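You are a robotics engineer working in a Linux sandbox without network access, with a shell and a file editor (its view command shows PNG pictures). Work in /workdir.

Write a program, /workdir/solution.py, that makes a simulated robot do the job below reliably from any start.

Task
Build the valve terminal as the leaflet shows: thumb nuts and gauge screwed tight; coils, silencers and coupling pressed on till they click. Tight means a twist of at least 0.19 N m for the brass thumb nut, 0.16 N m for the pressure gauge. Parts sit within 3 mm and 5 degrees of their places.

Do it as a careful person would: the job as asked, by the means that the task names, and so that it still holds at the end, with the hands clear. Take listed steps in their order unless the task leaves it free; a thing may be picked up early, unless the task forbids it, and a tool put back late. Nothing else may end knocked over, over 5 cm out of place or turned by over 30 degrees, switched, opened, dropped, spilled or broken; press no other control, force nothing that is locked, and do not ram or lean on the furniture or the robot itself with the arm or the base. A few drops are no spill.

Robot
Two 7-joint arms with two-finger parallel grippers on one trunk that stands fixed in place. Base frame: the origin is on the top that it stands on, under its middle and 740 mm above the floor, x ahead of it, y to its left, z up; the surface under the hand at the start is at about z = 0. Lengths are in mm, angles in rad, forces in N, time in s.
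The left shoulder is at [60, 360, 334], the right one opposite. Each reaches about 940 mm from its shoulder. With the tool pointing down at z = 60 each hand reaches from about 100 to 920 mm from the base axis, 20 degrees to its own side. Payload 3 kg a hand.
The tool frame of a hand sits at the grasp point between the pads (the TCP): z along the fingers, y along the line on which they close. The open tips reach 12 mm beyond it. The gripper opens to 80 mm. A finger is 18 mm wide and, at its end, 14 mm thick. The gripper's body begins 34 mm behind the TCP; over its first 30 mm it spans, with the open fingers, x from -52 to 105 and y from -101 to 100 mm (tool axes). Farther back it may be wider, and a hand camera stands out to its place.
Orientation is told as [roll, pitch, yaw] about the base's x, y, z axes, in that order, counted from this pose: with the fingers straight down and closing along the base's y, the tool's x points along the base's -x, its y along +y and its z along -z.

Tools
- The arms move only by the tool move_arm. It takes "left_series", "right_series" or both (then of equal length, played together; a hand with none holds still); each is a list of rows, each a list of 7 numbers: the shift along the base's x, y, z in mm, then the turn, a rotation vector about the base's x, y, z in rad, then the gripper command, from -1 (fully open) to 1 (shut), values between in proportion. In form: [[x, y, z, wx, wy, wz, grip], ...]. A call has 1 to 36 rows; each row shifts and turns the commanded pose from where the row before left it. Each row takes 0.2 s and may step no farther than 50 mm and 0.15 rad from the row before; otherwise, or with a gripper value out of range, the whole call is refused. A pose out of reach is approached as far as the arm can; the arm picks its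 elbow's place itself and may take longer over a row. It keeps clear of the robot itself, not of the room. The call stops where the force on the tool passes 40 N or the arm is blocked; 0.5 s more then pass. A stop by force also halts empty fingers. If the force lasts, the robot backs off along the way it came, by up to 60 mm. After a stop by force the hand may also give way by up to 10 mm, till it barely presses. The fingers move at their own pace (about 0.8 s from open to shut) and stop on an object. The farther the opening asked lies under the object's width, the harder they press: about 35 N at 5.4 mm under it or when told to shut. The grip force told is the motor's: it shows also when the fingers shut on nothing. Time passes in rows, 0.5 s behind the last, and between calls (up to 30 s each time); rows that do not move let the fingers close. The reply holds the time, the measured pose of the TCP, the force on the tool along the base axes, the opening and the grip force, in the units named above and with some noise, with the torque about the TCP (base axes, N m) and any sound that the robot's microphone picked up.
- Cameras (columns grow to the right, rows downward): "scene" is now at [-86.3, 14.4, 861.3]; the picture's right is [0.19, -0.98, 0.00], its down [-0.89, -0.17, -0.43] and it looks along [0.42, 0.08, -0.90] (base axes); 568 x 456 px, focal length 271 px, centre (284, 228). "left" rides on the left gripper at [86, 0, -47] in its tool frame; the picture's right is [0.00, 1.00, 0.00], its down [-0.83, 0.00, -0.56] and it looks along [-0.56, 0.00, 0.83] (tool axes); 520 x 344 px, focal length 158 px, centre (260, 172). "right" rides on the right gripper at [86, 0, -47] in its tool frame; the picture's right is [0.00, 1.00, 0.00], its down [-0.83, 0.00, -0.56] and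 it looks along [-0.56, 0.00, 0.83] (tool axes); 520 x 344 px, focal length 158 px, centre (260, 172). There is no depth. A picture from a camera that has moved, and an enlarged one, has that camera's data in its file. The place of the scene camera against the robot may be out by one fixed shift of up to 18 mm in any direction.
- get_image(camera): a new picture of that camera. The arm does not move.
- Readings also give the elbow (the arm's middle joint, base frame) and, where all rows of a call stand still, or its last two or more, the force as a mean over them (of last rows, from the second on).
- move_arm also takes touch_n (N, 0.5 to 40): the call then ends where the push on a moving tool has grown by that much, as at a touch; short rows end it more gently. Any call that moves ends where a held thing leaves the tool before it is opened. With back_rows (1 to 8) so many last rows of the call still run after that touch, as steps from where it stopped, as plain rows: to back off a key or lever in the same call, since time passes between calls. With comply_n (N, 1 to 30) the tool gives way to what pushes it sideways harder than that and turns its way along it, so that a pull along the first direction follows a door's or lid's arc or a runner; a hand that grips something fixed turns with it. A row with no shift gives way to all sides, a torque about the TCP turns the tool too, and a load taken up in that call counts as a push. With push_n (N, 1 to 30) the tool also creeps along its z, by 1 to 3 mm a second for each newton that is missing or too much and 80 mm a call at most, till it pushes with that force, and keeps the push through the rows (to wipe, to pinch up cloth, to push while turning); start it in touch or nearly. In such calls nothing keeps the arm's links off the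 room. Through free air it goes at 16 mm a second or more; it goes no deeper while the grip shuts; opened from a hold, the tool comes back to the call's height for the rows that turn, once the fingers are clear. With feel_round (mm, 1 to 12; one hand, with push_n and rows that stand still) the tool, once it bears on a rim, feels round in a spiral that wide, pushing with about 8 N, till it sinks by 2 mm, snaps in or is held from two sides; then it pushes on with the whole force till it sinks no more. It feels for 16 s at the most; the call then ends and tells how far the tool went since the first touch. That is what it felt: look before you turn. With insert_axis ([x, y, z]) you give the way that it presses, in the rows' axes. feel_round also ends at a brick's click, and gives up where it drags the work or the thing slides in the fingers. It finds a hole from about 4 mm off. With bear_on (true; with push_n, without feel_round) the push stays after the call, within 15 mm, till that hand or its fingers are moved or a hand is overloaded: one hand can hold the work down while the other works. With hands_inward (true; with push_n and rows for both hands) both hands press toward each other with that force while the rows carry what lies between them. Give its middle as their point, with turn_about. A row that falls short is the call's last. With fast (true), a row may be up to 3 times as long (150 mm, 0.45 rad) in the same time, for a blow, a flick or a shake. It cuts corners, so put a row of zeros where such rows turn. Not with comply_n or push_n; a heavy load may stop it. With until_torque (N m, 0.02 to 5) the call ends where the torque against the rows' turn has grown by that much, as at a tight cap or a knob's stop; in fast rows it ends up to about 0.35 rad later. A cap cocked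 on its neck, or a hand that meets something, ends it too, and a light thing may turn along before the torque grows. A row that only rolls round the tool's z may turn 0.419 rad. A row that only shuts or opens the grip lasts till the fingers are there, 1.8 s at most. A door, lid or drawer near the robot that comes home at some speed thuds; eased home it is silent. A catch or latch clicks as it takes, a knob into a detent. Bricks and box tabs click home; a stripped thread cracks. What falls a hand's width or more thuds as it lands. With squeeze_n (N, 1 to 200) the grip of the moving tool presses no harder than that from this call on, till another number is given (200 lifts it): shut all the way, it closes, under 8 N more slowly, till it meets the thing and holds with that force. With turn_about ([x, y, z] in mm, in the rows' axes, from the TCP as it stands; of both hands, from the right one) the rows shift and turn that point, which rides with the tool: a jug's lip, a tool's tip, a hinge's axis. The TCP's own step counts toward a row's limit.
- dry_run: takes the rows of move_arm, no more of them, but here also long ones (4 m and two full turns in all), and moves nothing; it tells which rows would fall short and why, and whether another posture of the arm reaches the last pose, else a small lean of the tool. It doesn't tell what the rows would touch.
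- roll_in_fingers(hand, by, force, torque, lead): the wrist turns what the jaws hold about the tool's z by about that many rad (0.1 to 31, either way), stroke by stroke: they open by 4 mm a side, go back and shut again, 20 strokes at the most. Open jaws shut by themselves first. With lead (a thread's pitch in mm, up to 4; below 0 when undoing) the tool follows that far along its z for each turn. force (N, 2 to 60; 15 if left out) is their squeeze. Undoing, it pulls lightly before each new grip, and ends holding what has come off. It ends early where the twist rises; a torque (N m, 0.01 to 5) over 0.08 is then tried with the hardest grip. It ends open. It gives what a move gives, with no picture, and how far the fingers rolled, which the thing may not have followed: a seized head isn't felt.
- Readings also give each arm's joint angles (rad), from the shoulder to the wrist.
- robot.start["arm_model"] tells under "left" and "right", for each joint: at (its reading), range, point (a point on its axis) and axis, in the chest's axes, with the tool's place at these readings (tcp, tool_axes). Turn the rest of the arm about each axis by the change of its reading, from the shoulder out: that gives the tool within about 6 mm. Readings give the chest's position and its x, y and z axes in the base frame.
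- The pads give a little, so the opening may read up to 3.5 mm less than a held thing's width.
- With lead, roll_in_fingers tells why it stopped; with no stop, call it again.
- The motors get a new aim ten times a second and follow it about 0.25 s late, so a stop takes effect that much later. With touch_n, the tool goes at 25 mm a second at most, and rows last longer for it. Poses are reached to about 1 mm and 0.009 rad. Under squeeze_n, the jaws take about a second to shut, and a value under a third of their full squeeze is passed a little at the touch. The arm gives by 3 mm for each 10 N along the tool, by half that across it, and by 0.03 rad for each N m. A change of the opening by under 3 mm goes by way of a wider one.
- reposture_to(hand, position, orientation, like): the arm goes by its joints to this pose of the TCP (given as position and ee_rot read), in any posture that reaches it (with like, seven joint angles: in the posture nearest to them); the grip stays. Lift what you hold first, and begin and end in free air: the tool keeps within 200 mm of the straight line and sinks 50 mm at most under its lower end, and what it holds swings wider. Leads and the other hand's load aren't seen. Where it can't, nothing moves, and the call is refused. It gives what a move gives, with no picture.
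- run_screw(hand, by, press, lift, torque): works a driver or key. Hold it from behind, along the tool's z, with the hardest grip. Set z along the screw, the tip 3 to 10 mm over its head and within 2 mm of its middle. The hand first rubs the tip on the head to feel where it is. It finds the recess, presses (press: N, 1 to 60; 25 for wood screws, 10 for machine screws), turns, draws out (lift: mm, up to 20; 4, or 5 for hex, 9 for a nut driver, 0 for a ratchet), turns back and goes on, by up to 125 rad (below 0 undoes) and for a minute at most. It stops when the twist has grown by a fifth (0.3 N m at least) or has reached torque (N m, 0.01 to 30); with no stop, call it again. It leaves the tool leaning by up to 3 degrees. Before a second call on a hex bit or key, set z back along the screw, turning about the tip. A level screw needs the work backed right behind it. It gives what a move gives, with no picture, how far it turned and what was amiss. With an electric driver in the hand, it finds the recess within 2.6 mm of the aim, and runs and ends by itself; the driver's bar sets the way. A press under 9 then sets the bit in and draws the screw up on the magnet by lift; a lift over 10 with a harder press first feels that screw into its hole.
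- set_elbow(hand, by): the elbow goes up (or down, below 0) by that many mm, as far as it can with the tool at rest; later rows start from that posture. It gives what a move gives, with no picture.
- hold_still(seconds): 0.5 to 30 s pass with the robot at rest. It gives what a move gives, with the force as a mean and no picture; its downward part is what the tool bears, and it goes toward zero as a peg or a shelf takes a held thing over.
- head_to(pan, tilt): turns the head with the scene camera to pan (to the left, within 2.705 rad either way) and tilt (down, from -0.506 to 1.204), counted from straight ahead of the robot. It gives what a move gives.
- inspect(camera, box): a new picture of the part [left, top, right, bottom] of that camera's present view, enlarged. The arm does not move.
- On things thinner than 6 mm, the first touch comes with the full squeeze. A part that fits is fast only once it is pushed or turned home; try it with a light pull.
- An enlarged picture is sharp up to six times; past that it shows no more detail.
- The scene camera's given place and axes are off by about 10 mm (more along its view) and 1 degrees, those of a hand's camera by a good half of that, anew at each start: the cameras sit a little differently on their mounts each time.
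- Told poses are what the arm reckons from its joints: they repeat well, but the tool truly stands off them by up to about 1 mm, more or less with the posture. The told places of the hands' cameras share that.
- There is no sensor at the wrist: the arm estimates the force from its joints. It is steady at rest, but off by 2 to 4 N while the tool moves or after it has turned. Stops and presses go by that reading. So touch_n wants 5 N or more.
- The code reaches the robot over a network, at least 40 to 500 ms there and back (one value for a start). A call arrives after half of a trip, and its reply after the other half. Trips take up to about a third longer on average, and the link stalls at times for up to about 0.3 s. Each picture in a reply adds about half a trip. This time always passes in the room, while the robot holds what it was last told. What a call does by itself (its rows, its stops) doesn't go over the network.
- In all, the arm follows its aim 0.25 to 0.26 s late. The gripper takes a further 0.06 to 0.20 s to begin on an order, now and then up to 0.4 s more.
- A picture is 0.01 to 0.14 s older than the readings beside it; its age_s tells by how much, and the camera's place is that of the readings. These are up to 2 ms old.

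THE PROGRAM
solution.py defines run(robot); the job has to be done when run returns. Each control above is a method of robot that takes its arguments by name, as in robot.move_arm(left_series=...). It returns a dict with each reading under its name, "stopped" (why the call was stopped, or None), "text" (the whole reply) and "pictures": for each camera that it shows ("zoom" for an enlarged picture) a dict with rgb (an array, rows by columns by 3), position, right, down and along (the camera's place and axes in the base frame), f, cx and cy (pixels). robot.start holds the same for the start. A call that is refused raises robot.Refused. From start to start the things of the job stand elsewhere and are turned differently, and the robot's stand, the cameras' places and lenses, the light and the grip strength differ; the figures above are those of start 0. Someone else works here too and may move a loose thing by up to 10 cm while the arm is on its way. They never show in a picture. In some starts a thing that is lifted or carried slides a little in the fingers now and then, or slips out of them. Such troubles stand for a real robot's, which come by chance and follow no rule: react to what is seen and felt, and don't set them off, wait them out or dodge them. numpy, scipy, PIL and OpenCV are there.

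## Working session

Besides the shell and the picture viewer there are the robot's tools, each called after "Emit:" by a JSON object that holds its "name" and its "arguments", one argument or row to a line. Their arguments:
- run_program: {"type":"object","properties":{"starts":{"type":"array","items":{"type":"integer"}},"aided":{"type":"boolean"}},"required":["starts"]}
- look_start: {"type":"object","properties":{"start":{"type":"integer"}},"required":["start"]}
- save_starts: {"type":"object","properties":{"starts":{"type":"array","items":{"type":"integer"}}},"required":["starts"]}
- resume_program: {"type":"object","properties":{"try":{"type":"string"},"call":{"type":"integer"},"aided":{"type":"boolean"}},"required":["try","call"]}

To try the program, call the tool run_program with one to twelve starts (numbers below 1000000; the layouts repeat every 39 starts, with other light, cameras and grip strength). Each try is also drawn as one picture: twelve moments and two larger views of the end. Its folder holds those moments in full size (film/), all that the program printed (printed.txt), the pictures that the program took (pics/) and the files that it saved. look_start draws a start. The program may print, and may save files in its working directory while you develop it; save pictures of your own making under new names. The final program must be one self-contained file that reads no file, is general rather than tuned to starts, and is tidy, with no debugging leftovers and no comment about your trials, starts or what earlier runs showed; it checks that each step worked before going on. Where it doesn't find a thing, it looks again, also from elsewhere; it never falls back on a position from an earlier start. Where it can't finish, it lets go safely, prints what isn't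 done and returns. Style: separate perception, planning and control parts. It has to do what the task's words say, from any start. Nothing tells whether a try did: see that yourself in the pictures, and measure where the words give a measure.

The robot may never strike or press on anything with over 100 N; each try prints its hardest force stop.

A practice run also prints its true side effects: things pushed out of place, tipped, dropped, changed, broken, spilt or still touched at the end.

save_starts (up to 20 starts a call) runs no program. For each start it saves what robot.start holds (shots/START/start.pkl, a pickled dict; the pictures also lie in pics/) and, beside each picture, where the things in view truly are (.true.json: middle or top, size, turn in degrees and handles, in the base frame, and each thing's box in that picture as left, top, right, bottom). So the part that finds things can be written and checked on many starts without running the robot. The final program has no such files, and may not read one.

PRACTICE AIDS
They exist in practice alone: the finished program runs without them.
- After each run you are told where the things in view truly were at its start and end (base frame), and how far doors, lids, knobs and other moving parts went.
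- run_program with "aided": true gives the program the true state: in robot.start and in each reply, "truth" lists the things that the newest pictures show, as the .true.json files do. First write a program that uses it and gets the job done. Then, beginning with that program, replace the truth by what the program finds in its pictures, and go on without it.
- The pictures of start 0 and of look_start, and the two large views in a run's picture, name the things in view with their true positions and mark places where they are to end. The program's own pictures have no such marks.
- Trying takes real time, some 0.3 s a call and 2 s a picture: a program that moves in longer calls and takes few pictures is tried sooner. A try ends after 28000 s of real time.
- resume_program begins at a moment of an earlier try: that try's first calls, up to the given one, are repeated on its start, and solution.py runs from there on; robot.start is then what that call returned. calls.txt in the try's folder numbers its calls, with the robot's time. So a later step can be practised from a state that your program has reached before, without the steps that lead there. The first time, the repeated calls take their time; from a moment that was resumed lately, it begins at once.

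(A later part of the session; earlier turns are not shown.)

```bash
cd /workdir/runs; cat 014*/out.txt | sed 's/ q \[[^]]*\]//' | cut -c1-230 | grep -v -E 'inspect|dry ok' | head -90
```

```text
  #404 t563  {right: 13} [498.2, 36.5, 113.1] [0.0, 0.007, -0.117] F [-1.6, 1.3, 0.1] T -0.06 o 39.6
TRUE-est [498.  35.   4.] y-97.0 t0
  #406 t565  {right: 3} [498.4, 36.8, 33.5] [0.002, 0.005, -0.114] F [-0.1, 0.4, 1.6] T -0.09 o 39.6 q 
  #407 t566  {right: 3, touch_n: 8} [498.6, 36.1, 23.8] [0.004, 0.005, -0.114] F [-0.4, 0.2, 0.0] T 0.04 o 39.6 q 
  #408 t567  {right: 1, touch_n: 8} [498.8, 36.5, 22.9] [0.003, 0.005, -0.122] F [-0.5, -0.5, -0.9] T 0.05 o 39.6 q 
  #409 t568  {right: 1, touch_n: 8} [497.9, 35.1, 22.9] [0.003, 0.005, -0.122] F [-0.5, 0.3, 0.1] T 0.05 o 39.6 q 
  #410 t568  {right: 1, touch_n: 8} [498.0, 35.2, 23.0] [0.003, 0.005, -0.122] F [-0.1, -0.1, -0.2] T -0.01 o 39.6 q 
  #411 t570  {right: 6, push_n: 8} [498.8, 35.7, 20.4] [0.002, 0.002, -0.124] F [-2.9, -0.6, 7.5] T -0.05 o 39.6 q 
  #412 t572  {right: 5, push_n: 8} [474.7, 36.7, 20.4] [0.002, 0.0, -0.122] F [4.2, 1.1, 6.4] T 0.01 o 39.6 q 
  #413 t573  {right: 4} [472.6, 35.1, 109.4] [0.007, 0.01, -0.122] F [-0.6, 0.3, -1.8] T -0.14 o 39.6 q 
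TRUE-est [475.  36.   4.] y-96.0 t0
  #415 t575  {right: 3} [472.3, 34.7, 32.5] [-0.002, 0.009, -0.121] F [0.4, 0.8, -0.9] T 0.02 o 39.6 q 
  #416 t576  {right: 3, touch_n: 8} [472.6, 35.2, 23.1] [0.0, 0.007, -0.121] F [-1.3, 0.3, 1.2] T -0.01 o 39.6 q 
  #417 t577  {right: 1, touch_n: 8} [472.4, 34.7, 23.3] [0.0, -0.002, -0.121] F [0.2, -0.1, -0.6] T 0.06 o 39.6 q 
  #418 t577  {right: 1, touch_n: 8} [472.5, 34.9, 23.4] [0.0, -0.002, -0.121] F [-0.2, -0.1, -0.1] T 0.0 o 39.6 q 
  #419 t579  {right: 6, push_n: 5} [472.6, 35.7, 20.5] [0.002, -0.002, -0.121] F [0.7, -2.3, 4.2] T 0.02 o 39.6 q 
  #420 t581  {right: 5, push_n: 5} [448.2, 35.7, 20.3] [0.002, -0.004, -0.122] F [3.7, 0.4, 4.9] T -0.14 o 39.3 q 
  #421 t582  {right: 4} [446.4, 35.3, 111.1] [0.0, -0.002, -0.121] F [0.7, 0.2, -0.6] T -0.1 o 39.6 q 
TRUE-est [450.  37.   4.] y-95.0 t0
take_stock: coil(408.8,96.8,-0.0 y58.3 t0.0 m0.68) bar(451.1,38.1,-0.0 y84.9 t0.0 m0.93) cpu2.3
== put_on 8 clamp bar call 423 t582
plan: clamp bar of 1: left cost 6.1 bar(451.1,38.1,-0.0 y84.9 t0.0 m0.93) [459.5,132.7,13.5 h-95 l0] w16 o34 c0.0 
  #425 t593  {right: 36} [-46.8, -823.1, 285.7] [0.002, -0.001, -1.702] F [2.7, -1.7, -0.5] T -0.15 o 39.6
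  #426 t596  {right: 7} [-247.1, -703.1, 320.0] [-0.002, 0.005, -2.3] F [4.1, -3.8, -0.8] T -0.16 o 39.6 q 
  #428 t604  {left: 36} [465.2, 155.6, 121.7] [0.005, -0.002, -1.529] F [-3.1, 1.8, -1.4] T 0.12 o 33.7
  #429 t605  {left: 1} [459.6, 132.0, 116.9] [0.005, -0.002, -1.668] F [-2.8, 3.8, -1.8] T -0.02 o 33.7 q 
take_stock: coil(408.5,97.1,-0.0 y62.3 t0.0 m0.95) bar(450.4,38.3,-0.0 y84.7 t0.1 m0.97) cpu3.3
plan: clamp bar of 1: left cost 4.5 bar(450.4,38.3,-0.0 y84.7 t0.1 m0.97) [459.1,132.8,13.5 h-95 l0] w16 o34 c0.0 
  #431 t610  {left: 4} [459.1, 132.2, 29.4] [0.002, -0.002, -1.665] F [-4.9, 2.8, -2.9] T 0.23 o 33.7 q 
fit[fetch]: bar(450.4,38.3,-0.0 y84.7 t0.1 m0.97) -> bar(450.4,38.2,-0.1 y84.7 t0.2 m0.87)  TRUE-est [-0.4 -1.2  0.1] y-95.0 t0
fit[fetch]: bar(450.4,38.2,-0.1 y84.7 t0.2 m0.87) -> bar(450.4,38.2,-0.1 y84.7 t0.2 m0.93)  TRUE-est [-0.4 -1.2  0.1] y-95.0 t0
  #433 t611  {left: 1} [459.1, 132.2, 28.9] [0.002, -0.002, -1.665] F [-5.1, 2.8, -3.7] T 0.28 o 33.7 q 
  #434 t612  {left: 4, touch_n: 8} [459.5, 132.3, 14.3] [0.002, -0.002, -1.665] F [0.6, 0.8, -0.6] T -0.2 o 33.7 q 
  #435 t613  {left: 1, touch_n: 8} [459.6, 132.3, 14.3] [0.002, -0.002, -1.665] F [0.1, -0.1, 0.0] T 0.0 o 33.7 q 
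  #436 t614  {left: 1, touch_n: 8} [459.5, 132.1, 13.3] [0.002, -0.002, -1.665] F [0.3, -0.2, 0.9] T 0.0 o 33.7 q 
  #437 t615  {left: 1, touch_n: 8} [459.6, 132.1, 13.4] [0.002, -0.002, -1.665] F [0.1, -0.1, -0.1] T 0.0 o 33.7 q 
  #438 t616  {left: 1} [459.5, 132.1, 13.3] [0.002, -0.002, -1.665] F [-0.1, -0.4, 0.7] T -0.11 o 15.5 q 
  #439 t618  {left: 5} [458.9, 133.4, 116.2] [0.002, 0.0, -1.665] F [0.7, -2.2, 0.3] T -0.12 o 15.5 q 
  #441 t620  {left: 5} [339.4, -5.1, 115.8] [0.002, -0.007, -1.574] F [1.1, -0.5, 0.9] T -0.06 o 15.5 q 
  #442 t620  {left: 1} [339.3, -4.9, 110.4] [0.002, -0.007, -1.576] F [1.7, -0.7, 0.6] T 0.09 o 15.5 q 
fit_load: bar(-94.3,0.0,13.7 y-0.0 t179.7 m1.00) -> bar(-94.3,-0.0,13.7 y0.1 t179.6 m0.98) TRUE-est [ 0.2 -1.7  0.6] y-90.0 t0 
  #444 t621  {left: 1} [339.8, -4.9, 98.5] [0.002, -0.007, -1.576] F [-0.2, -0.6, 0.8] T 0.0 o 15.5 q 
  #445 t625  {left: 15, push_n: 8, comply_n: 3} [339.0, -4.6, 75.0] [0.019, -0.002, -1.574] F [0.2, -0.6, 2.7] T -0.05 o 15.5
  #446 t626  {left: 1} [339.1, -4.6, 75.0] [0.019, -0.002, -1.576] F [0.8, -0.8, 3.7] T -0.03 o 23.8 q 
  #447 t627  {left: 2} [338.8, -4.4, 113.2] [0.019, -0.002, -1.574] F [0.2, -1.2, 1.3] T -0.06 o 23.8 q 
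fit[seen_on_seat]: bar(339.0,-99.0,60.0 y89.8 t0.0 m1.00) -> bar(338.6,-99.3,60.0 y89.7 t0.2 m0.92)  TRUE-est [ 0.4 -0.7  0. ] y-90.0 t0
== put_on 9 thumb nut call 448 t627
plan: thumb nut of 2: left cost 1.8 nut(378.0,-320.8,0.0 y143.3 t0.0 m0.93) [378.0,-320.8,15.5 h-45 l0] w24.5 o42.5 c0.0 
  #450 t630  {left: 8} [377.6, -320.4, 116.2] [0.005, 0.007, -0.789] F [1.7, -2.1, 0.2] T -0.12 o 42.6 q 
take_stock: nut(377.8,-319.9,0.0 y129.6 t0.0 m0.99) coupling(443.7,-281.4,-0.0 y177.4 t0.0 m0.89) holder(272.1,-362.6,0.0 y88.7 t0.0 m0.96) cpu1.6
plan: thumb nut of 1: left cost 1.6 nut(377.8,-319.9,0.0 y129.6 t0.0 m0.99) [377.8,-319.9,15.5 h-45 l0] w24.5 o42.5 c0.0 
  #452 t633  {left: 4} [377.9, -320.0, 34.3] [0.002, 0.003, -0.79] F [1.6, -3.3, 2.0] T 0.06 o 42.6 q 
fit[fetch]: nut(377.8,-319.9,0.0 y129.6 t0.0 m0.99) -> nut(377.5,-319.8,-0.0 y130.0 t0.0 m0.98)  TRUE-est [ 0.5 -1.2  0.5] y-84.0 t0
fit[fetch]: nut(377.5,-319.8,-0.0 y130.0 t0.0 m0.98) -> nut(377.7,-319.9,-0.0 y131.0 t0.0 m0.99)  TRUE-est [ 0.3 -1.1  0.5] y-84.0 t0
  #454 t634  {left: 1} [377.7, -319.7, 33.9] [0.002, 0.003, -0.79] F [1.8, -3.1, 1.4] T 0.11 o 42.6 q 
  #455 t636  {left: 5, touch_n: 8} [378.0, -320.3, 14.8] [0.004, 0.003, -0.79] F [-0.1, 0.4, 2.4] T 0.0 o 42.6 q 
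  #456 t637  {left: 1, touch_n: 8} [378.1, -320.3, 14.7] [0.009, 0.009, -0.791] F [-0.3, 0.1, -1.0] T -0.01 o 42.6 q 
  #457 t638  {left: 1, touch_n: 8} [378.1, -320.2, 16.0] [0.009, 0.009, -0.784] F [0.4, 0.4, 0.2] T -0.03 o 42.6 q 
  #458 t638  {left: 1, touch_n: 8} [377.9, -320.3, 16.1] [0.009, 0.008, -0.792] F [0.1, -0.3, 0.5] T -0.05 o 42.6 q 
  #459 t640  {left: 1} [378.0, -320.3, 15.9] [0.009, 0.009, -0.791] F [0.3, -0.2, 0.2] T -0.03 o 23.8 q 
  #460 t642  {left: 5} [377.7, -320.1, 117.0] [0.009, 0.01, -0.791] F [1.3, 0.2, -2.1] T 0.04 o 23.8 q 
  #462 t644  {left: 8} [339.1, 8.3, 117.7] [0.009, 0.009, -0.791] F [-1.1, -1.0, -3.4] T -0.33 o 23.8 q 
  #463 t645  {left: 1} [339.2, 8.0, 112.7] [0.009, 0.009, -0.791] F [-0.5, 0.3, -2.0] T -0.25 o 23.8 q 
fit_load: nut(0.3,0.0,16.1 y180.0 t179.5 m1.00) -> nut(0.3,0.0,16.1 y-180.0 t179.5 m0.94) TRUE-est [ 0.  -0.4 -0.1] y-85.0 t0 
  #465 t646  {left: 1} [339.1, 9.0, 100.7] [0.009, 0.009, -0.791] F [-1.9, 0.2, -2.0] T -0.08 o 23.8 q 
  #466 t647  {left: 1} [339.1, 9.0, 99.7] [-0.004, 0.009, -0.791] F [-0.5, 0.1, -2.5] T -0.16 o 23.8 q 
  #467 t648  {left: 1} [339.0, 8.9, 100.2] [-0.004, 0.009, -0.791] F [-0.9, 0.8, -2.4] T -0.11 o 23.8 q 
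  #468 t649  {left: 1} [339.1, 9.0, 101.2] [-0.004, 0.009, -0.791] F [-0.4, 1.4, -2.2] T -0.13 o 23.8 q 
  #469 t651  {left: 9, push_n: 8, comply_n: 3} [339.1, 8.4, 89.8] [0.0, 0.012, -0.792] F [-0.1, -0.2, 8.9] T 0.03 o 23.8
  #470 t652  {left: 1} [339.1, 8.4, 89.8] [0.002, 0.012, -0.792] F [1.0, -1.2, -0.4] T -0.06 o 32.7 q 
  #471 t653  {left: 1} [338.0, 9.0, 109.5] [0.002, 0.025, -0.791] F [-0.6, -0.4, -1.9] T -0.34 o 32.7 q 
fit[seen_on_seat]: nut(339.3,9.0,74.0 y-0.2 t0.0 m1.00) -> nut(338.9,9.0,74.0 y-0.2 t0.1 m0.94)  TRUE-est [ 0.1 -1.  -0.5] y-87.0 t0
Traceback (most recent call last):
  File "solution.py", line 1826, in run
    try: (globals().get('experiment') or _run)(robot)
         ~~~~~~~~~~~~~~~~~~~~~~~~~~~~~~~~~~~~~^^^^^^^
  File "solution.py", line 1843, in experiment
    j.build()
    ~~~~~~~^^
  File "solution.py", line 1727, in build
    raise LookupError("thread")
LookupError: thread

END t653 real 180 cpu 10
```

```bash
cd /workdir && wc -l src/*.py && cat src/a_geometry.py src/b_things.py
```

```text
  176 src/a_geometry.py
  141 src/b_things.py
  470 src/c_perception.py
  474 src/d_planning.py
  177 src/e_control.py
  298 src/f_job.py
 1736 total
"""Builds the valve terminal as its leaflet shows.

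The file goes from geometry and the models of the things, through perception, planning and control, to the job.
Lengths are in mm and angles in rad. A pose is a 4 x 4 matrix, in the robot's base frame unless told otherwise.
"""
import itertools
from collections import namedtuple

import cv2
import numpy as np
from numpy.linalg import inv, norm
from scipy.optimize import least_squares
from scipy.spatial import KDTree
from scipy.spatial.transform import Rotation

# ======================================================================================================================
# Geometry
# ======================================================================================================================

PI = np.pi
CORNERS = np.array(list(itertools.product((-1.0, 1.0), repeat=3)))
PALE, DARK, YELLOW, GREEN, RED, BLUE, ANY = range(7)

# A box, or a cylinder along z, given by its middle and half sizes.
Solid = namedtuple("Solid", "round middle half colour")


def box(xs, ys, zs, colour=PALE):
    spans = np.array([xs, ys, zs], float)
    return Solid(False, spans.mean(1), np.ptp(spans, axis=1) / 2, colour)


def cylinder(radius, zs, colour=PALE, at=(0, 0)):
    return Solid(True, np.array([*at, np.mean(zs)]), np.array([radius, radius, np.ptp(zs) / 2]), colour)


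def bevelled(radius, zs, colour, bevel, at=(0, 0)):
    """The two solids of a cylinder whose upper rim is bevelled."""
    return [cylinder(radius, (zs[0], zs[1] - bevel), colour, at), cylinder(radius - bevel, zs, colour, at)]


def disc(radius, z, colour, at=(0, 0)):
    return cylinder(radius, (z - 0.03, z + 0.03), colour, at)


def pose(position=(0, 0, 0), turn=(0, 0, 0)):
    matrix = np.eye(4)
    matrix[:3, :3] = cv2.Rodrigues(np.array(turn, float))[0]
    matrix[:3, 3] = position
    return matrix


def spin(angle):
    return pose(turn=(0, 0, angle))


def moved(frame, shift=(0, 0, 0), turn=(0, 0, 0), about=None):
    """The frame turned about a point (by default its own origin) and shifted, both in the outer axes."""
    about = frame[:3, 3] if about is None else np.asarray(about, float)
    return pose(about + shift, turn) @ pose(-about) @ frame


def raised(frame, height):
    return moved(frame, (0, 0, height))


def carried(frame, points):
    return np.asarray(points, float) @ frame[:3, :3].T + frame[:3, 3]


def difference(start, end):
    """The shift and the rotation vector that lead from one pose to another."""
    return end[:3, 3] - start[:3, 3], Rotation.from_matrix(end[:3, :3] @ start[:3, :3].T).as_rotvec()


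def between(start, end, step=45.0, swing=0.14):
    """Evenly spaced poses from start (left out) to end."""
    shift, turn = difference(start, end)
    count = int(np.ceil(max(norm(shift) / step, norm(turn) / swing, 1e-6)))
    return [moved(start, shift * k / count, turn * k / count) for k in range(1, count + 1)]


def wrapped(angle):
    return (angle + PI) % (2 * PI) - PI


def bearing(vector):
    return np.arctan2(vector[1], vector[0])


def level(angle):
    return np.array([np.cos(angle), np.sin(angle), 0.0])


def unit(vectors):
    return vectors / np.maximum(norm(vectors, axis=-1, keepdims=True), 1e-9)


def angle_between(a, b):
    return np.arccos(np.clip(np.dot(a, b), -1, 1))


def ramp(values, low, high):
    return np.clip((values - low) / (high - low), 0, 1)


def cast(solids, eye, targets):
    """Casts rays from the eye through the targets: how far each gets (1 = its target) and which solid it meets."""
    rays = np.ascontiguousarray((targets - eye).T) + 1e-9
    inverse, flat = 1 / rays, rays[0] ** 2 + rays[1] ** 2
    reach, met = np.full(len(targets), np.inf), np.full(len(targets), -1)
    for index, solid in enumerate(solids):
        offset = solid.middle - eye
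        middles = offset[:, None] * inverse
        halves = solid.half[:, None] * np.abs(inverse)
        if solid.round:
            middles[:2] = (offset[0] * rays[0] + offset[1] * rays[1]) / flat
            room = middles[0] ** 2 - (offset[:2] @ offset[:2] - solid.half[0] ** 2) / flat
            halves[:2] = np.sign(room) * np.sqrt(np.abs(room))
        enter = (middles - halves).max(0)
        hit = (enter < (middles + halves).min(0)) & (enter < reach) & (enter > 0)
        reach[hit], met[hit] = enter[hit], index
    return reach, met


def gaps(solids, points):
    """The distance of each point from the nearest of the solids; below zero inside of one."""
    points = np.ascontiguousarray(points.T)
    least = np.full(points.shape[1], np.inf)
    for solid in solids:
        offset = np.abs(points - solid.middle[:, None])
        if solid.round:
            offset = np.stack([np.hypot(offset[0], offset[1]), offset[2]])
        offset -= solid.half[-len(offset):, None]
        least = np.minimum(least, norm(np.maximum(offset, 0), axis=0) + np.minimum(offset.max(0), 0))
    return least


def surface(solid, spacing):
    """Points spread over the surface of a solid."""
    axes = [np.linspace(-1, 1, 2 * int(np.ceil(half / spacing)) + 1) for half in solid.half]
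    points = np.stack(np.meshgrid(*axes), -1).reshape(-1, 3)
    points = points[np.abs(points).max(1) == 1]
    if solid.round:
        points[:, :2] = unit(points[:, :2]) * np.abs(points[:, :2]).max(1, keepdims=True)
    return solid.middle + points * solid.half


def outline(solid, eye):
    """Points along the edges and the contour of a solid as the eye sees it, and the way that the lines run there."""
    points, ways = [], []

    def line(start, axis):
        count = int(min(solid.half[axis], 24))
        way = np.tile(np.eye(3)[axis], (count, 1))
        points.append(start + way * solid.half[axis] * np.linspace(-1, 1, count + 2)[1:-1, None])
        ways.append(way)

    sides = [(-half, half) if half > 0.1 else (0,) for half in solid.half]
    if solid.round:
        radius, toward = solid.half[0], eye - solid.middle
        angles = np.linspace(0, 2 * PI, int(max(14, PI * radius)), endpoint=False)
        ring = np.stack([np.cos(angles), np.sin(angles), 0 * angles], 1)
        for z in sides[2]:
            points.append(radius * ring + (0, 0, z))
            ways.append(np.cross((0, 0, 1), ring))
        if norm(toward[:2]) > radius:
            for sign in (-1, 1):
                line(radius * level(bearing(toward) + sign * np.arccos(radius / norm(toward[:2]))), 2)
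    else:
        for axis in range(3):
            for start in itertools.product(*[(0,) if k == axis else sides[k] for k in range(3)]):
                line(np.array(start), axis)
    return solid.middle + np.vstack(points), np.vstack(ways)


# ======================================================================================================================
# The things of the job
# ======================================================================================================================

class Kind:
    """A sort of thing. Its origin is the middle of its underside, and its length lies along x.

    period: the least turn about z after which it looks the same; 0 if it is round.
    rests:  the ways in which it can lie on a level surface, as rotation vectors; the first is the usual one.
    """

    def __init__(self, name, solids, period, rests=((0, 0, 0),), spacing=5.0):
        self.name, self.solids, self.period = name, solids, period
        self.colours = np.array([solid.colour for solid in solids] + [ANY])
        self.points = np.vstack([surface(solid, spacing) for solid in solids if solid.half.min() > 0.1])
        low, high = self.points.min(0), self.points.max(0)
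        self.middle, self.size = (low + high) / 2, high - low
        self.corners = self.middle + CORNERS * self.size / 2
        turns = [pose(turn=turn) for turn in rests]
        self.rests = [raised(turn, -carried(turn, self.points)[:, 2].min()) for turn in turns]


class Part(Kind):
    """A sort of part, and how it is handled.

    widths:   its width between the pads, for each of its axes along which they may close.
    zone:     the stretch of its height on which the pads hold.
    holds:    places of the grasp point (off its middle, over its underside) in a grasp from above, the best first.
    entry:    how far above its seat it meets the pins, studs or port that it goes on.
    clicks:   whether it is pressed on till it clicks.
    thread:   how far it is screwed down; 0 if it has no thread.
    """

    def __init__(self, name, solids, period, rests, widths, zone, holds, entry, clicks=False, thread=0):
        super().__init__(name, solids, period, ((0, 0, 0), *rests))
        self.widths, self.zone, self.holds = widths, zone, holds
        self.entry, self.clicks, self.thread = entry, clicks, thread


class Thing:
    """A thing of some kind at some pose; match tells how well it agreed with a picture, from 0 to 1."""

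    def __init__(self, kind, frame, match=1.0):
        self.kind, self.pose, self.match = kind, frame, match
        self.middle = carried(frame, kind.middle)

    def points(self):
        return carried(self.pose, self.kind.points)

    def tilt(self):
        return angle_between(self.pose[:3, 2], (0, 0, 1))


LYING, ON_LEFT, ON_RIGHT, UPSIDE_DOWN = (0, PI / 2, 0), (PI / 2, 0, 0), (-PI / 2, 0, 0), (0, PI, 0)

PLATE = Part("seal plate",
             [box((-28, 28), (-12, 12), (0, 4), GREEN)]
             + [disc(radius, 4, ANY, (x, 0)) for x, radius in ((-17, 4), (-8, 2.5), (0, 2.5), (8, 2.5), (17, 4))],
             PI, (), widths={0: 56, 1: 24}, zone=(0, 4), holds=((0, 9.5), (0, 13.2)), entry=12)
VALVE = Part("solenoid valve",
             [box((-28, 28), (-12, 12), (0, 28)), box((-28.03, -27.97), (-9, 9), (5, 23), DARK)]
             + [box((-23, 23), (y - 0.03, y + 0.03), (6.7, 22.5), BLUE) for y in (-12, 12)]
             + [box((-14, 14), (y - 0.06, y + 0.06), (9.6, 19.5), ANY) for y in (-12, 12)]
             + bevelled(4.3, (28, 51), YELLOW, 1.3, (14, 0)),
             2 * PI, (ON_LEFT, ON_RIGHT), widths={0: 56, 1: 24}, zone=(0, 28), holds=((0, 22), (0, 30)), entry=8)
BLOCK = Part("blanking block",
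             [box((-28, 28), (-12, 12), (0, 28), RED)] + [disc(4, 0, ANY, (x, 0)) for x in (-17, 17)],
             PI, (ON_LEFT, UPSIDE_DOWN), widths={0: 56, 1: 24}, zone=(0, 28), holds=((0, 22), (0, 30)), entry=8)
BAR = Part("clamp bar",
           [box((-120, 120), (-8, 8), (0, 8), BLUE)] + [disc(4, 8, ANY, (x, 0)) for x in (-108, 108)],
           PI, (), widths={1: 16}, zone=(0, 8), holds=[(x, 13.5) for x in (28, 60, -28, 95, -60, -95)], entry=20)
NUT = Part("thumb nut",
           [cylinder(7, (0, 5), YELLOW), *bevelled(12.35, (5, 15), YELLOW, 0.6), disc(3.2, 15, ANY), disc(3.2, 0, ANY)],
           0, (UPSIDE_DOWN, LYING), widths={1: 24.5}, zone=(5, 15), holds=((0, 15.5),), entry=12, thread=6)
COIL = Part("valve coil",
            bevelled(12.3, (0, 22), DARK, 0.8) + bevelled(8, (22, 26.3), YELLOW, 0.7),
            0, (LYING, UPSIDE_DOWN), widths={1: 24.6}, zone=(0, 22), holds=((0, 18), (0, 23)), entry=23, clicks=True)
GAUGE = Part("pressure gauge",
             [cylinder(4.7, (0, 18), YELLOW), *bevelled(18, (18, 33), DARK, 1), disc(16, 33, PALE)],
             0, ((0, 0.93, 0), LYING, UPSIDE_DOWN), widths={1: 36}, zone=(18, 33), holds=((0, 36),), entry=6, thread=2)
COUPLING = Part("hose coupling",
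                [cylinder(4.7, (0, 12)), cylinder(8.5, (12, 28), DARK), cylinder(7, (28, 31.5), BLUE),
                 cylinder(8.5, (31.5, 34), BLUE), disc(4, 34, ANY)],
                0, (LYING, UPSIDE_DOWN), widths={1: 17}, zone=(12, 34), holds=((0, 28), (0, 33)), entry=12, clicks=True)
SILENCER = Part("silencer",
                [cylinder(4.7, (0, 12), DARK), cylinder(9, (12, 17), DARK), *bevelled(8, (17, 45), PALE, 1)],
                0, (LYING,), widths={1: 16}, zone=(21, 45), holds=((0, 41),), entry=12, clicks=True)
PARTS = (PLATE, VALVE, BLOCK, BAR, NUT, COIL, GAUGE, COUPLING, SILENCER)

WORK_AREA = box((-400, 380), (-560, 555), (0, 60))  # in the manifold's frame
STATIONS, STUDS, PORTS, MANIFOLD_TOP, RAIL_TOP = (66, 22, -22, -66), (108, -108), (90, 30, -30, -90), 28, 10
MANIFOLD = Kind("manifold",
                [box((-92, 36), (-124, 124), (0, 28))]
                + [box((x - 9, x + 9), (-140, 140), (0, 5)) for x in (-78, 20)]
                + [cylinder(3, (28, 40), at=(x, y)) for x in (-17, 17) for y in STATIONS]
                + [cylinder(3, (28, 80), at=(-16, y)) for y in STUDS]
                + [disc(3, 28, DARK, (x, y)) for x in (-8, 0, 8) for y in STATIONS]
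                + [disc(6, 28, ANY, (-68, y)) for y in PORTS], 2 * PI, spacing=7)

# Things that are not part of the terminal: they are told from the parts and kept clear of.
HOLDER = Kind("holder", [box((-100, 100), (-18, 18), (0, 15), DARK)], PI, spacing=7)
CAP = Kind("cylinder cap", [cylinder(20, (0, 14), BLUE), disc(5, 14, ANY)], 0)
RAIL = Kind("rail under a plate", [box((-14, 14), (-38, 38), (0, RAIL_TOP))], PI)
SURROUNDINGS = Kind("wall and boards of the neighbouring benches",
                    [box((420, 421), (-900, 900), (0, 600)), box((170, 420), (545, 1100), (0, 275)),
                     box((170, 420), (-1200, -650), (0, 275))], 2 * PI, spacing=20)
CLUTTER = Kind("unknown thing", [cylinder(9, (0, 25), ANY)], 0)
LEAFLET = Kind("leaflet",
               [box((0, 297), (-212, 212), (-25, 0), ANY), box((50, 59.5), (-154.5, -51.5), (-0.03, 0.03), BLUE)]
               + [box(xs, ys, (-0.03, 0.03), RED) for xs, ys in (((59.5, 78.5), (-121.5, -108.5)),
                                                                 ((66, 73), (79, 89)), ((51, 60), (83, 95)))]
               + [disc(6.7, 0, YELLOW, (54.5, y)) for y in (-45, -161)]
               + [disc(4.6, 0, YELLOW, at) for at in ((60, 55), (81.5, 141), (70.5, -68), (70.5, -91), (70.5, -138.5))],
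               2 * PI, ((0, -1.082, 0),), spacing=14)

# The leaflet's steps in their order: each part and its seat in the manifold's frame.
Step = namedtuple("Step", "part seat")
STEPS = ([Step(PLATE, pose((0, y, 28))) for y in STATIONS]
         + [Step(part, pose((0, y, 32))) for part, y in zip((VALVE, VALVE, BLOCK, VALVE), STATIONS)]
         + [Step(BAR, pose((-16, 0, 60), (0, 0, PI / 2)))]
         + [Step(NUT, pose((-16, y, 68))) for y in STUDS]
         + [Step(COIL, pose((14, STATIONS[k], 60))) for k in (0, 1, 3)]
         + [Step(GAUGE, pose((-68, PORTS[2], 22))), Step(COUPLING, pose((-68, PORTS[1], 16)))]
         + [Step(SILENCER, pose((-68, PORTS[k], 16))) for k in (0, 3)])
TIGHT = {NUT: 0.19, GAUGE: 0.16}
THREAD_PITCH = 1.0

# The gripper in its tool frame.
TIP = 12.0
HAND_BODY = [box((-23, 23), (-101, 101), (-100, -34)), box((-52, 0), (-16, 16), (-100, -45)),
             box((0, 105), (-17, 17), (-90, -62)), box((68, 98), (-17, 17), (-70, -43)),
             cylinder(48, (-260, -100))]


def fingers(opening):
    inner = opening / 2
    return [box((-width, width), (side * inner, side * (inner + thickness)), zs)
            for side in (-1, 1) for width, thickness, zs in ((9, 14, (-8, TIP)), (10, 20, (-20, -8)),
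                                                             (11, 27, (-36, -20)))]
```

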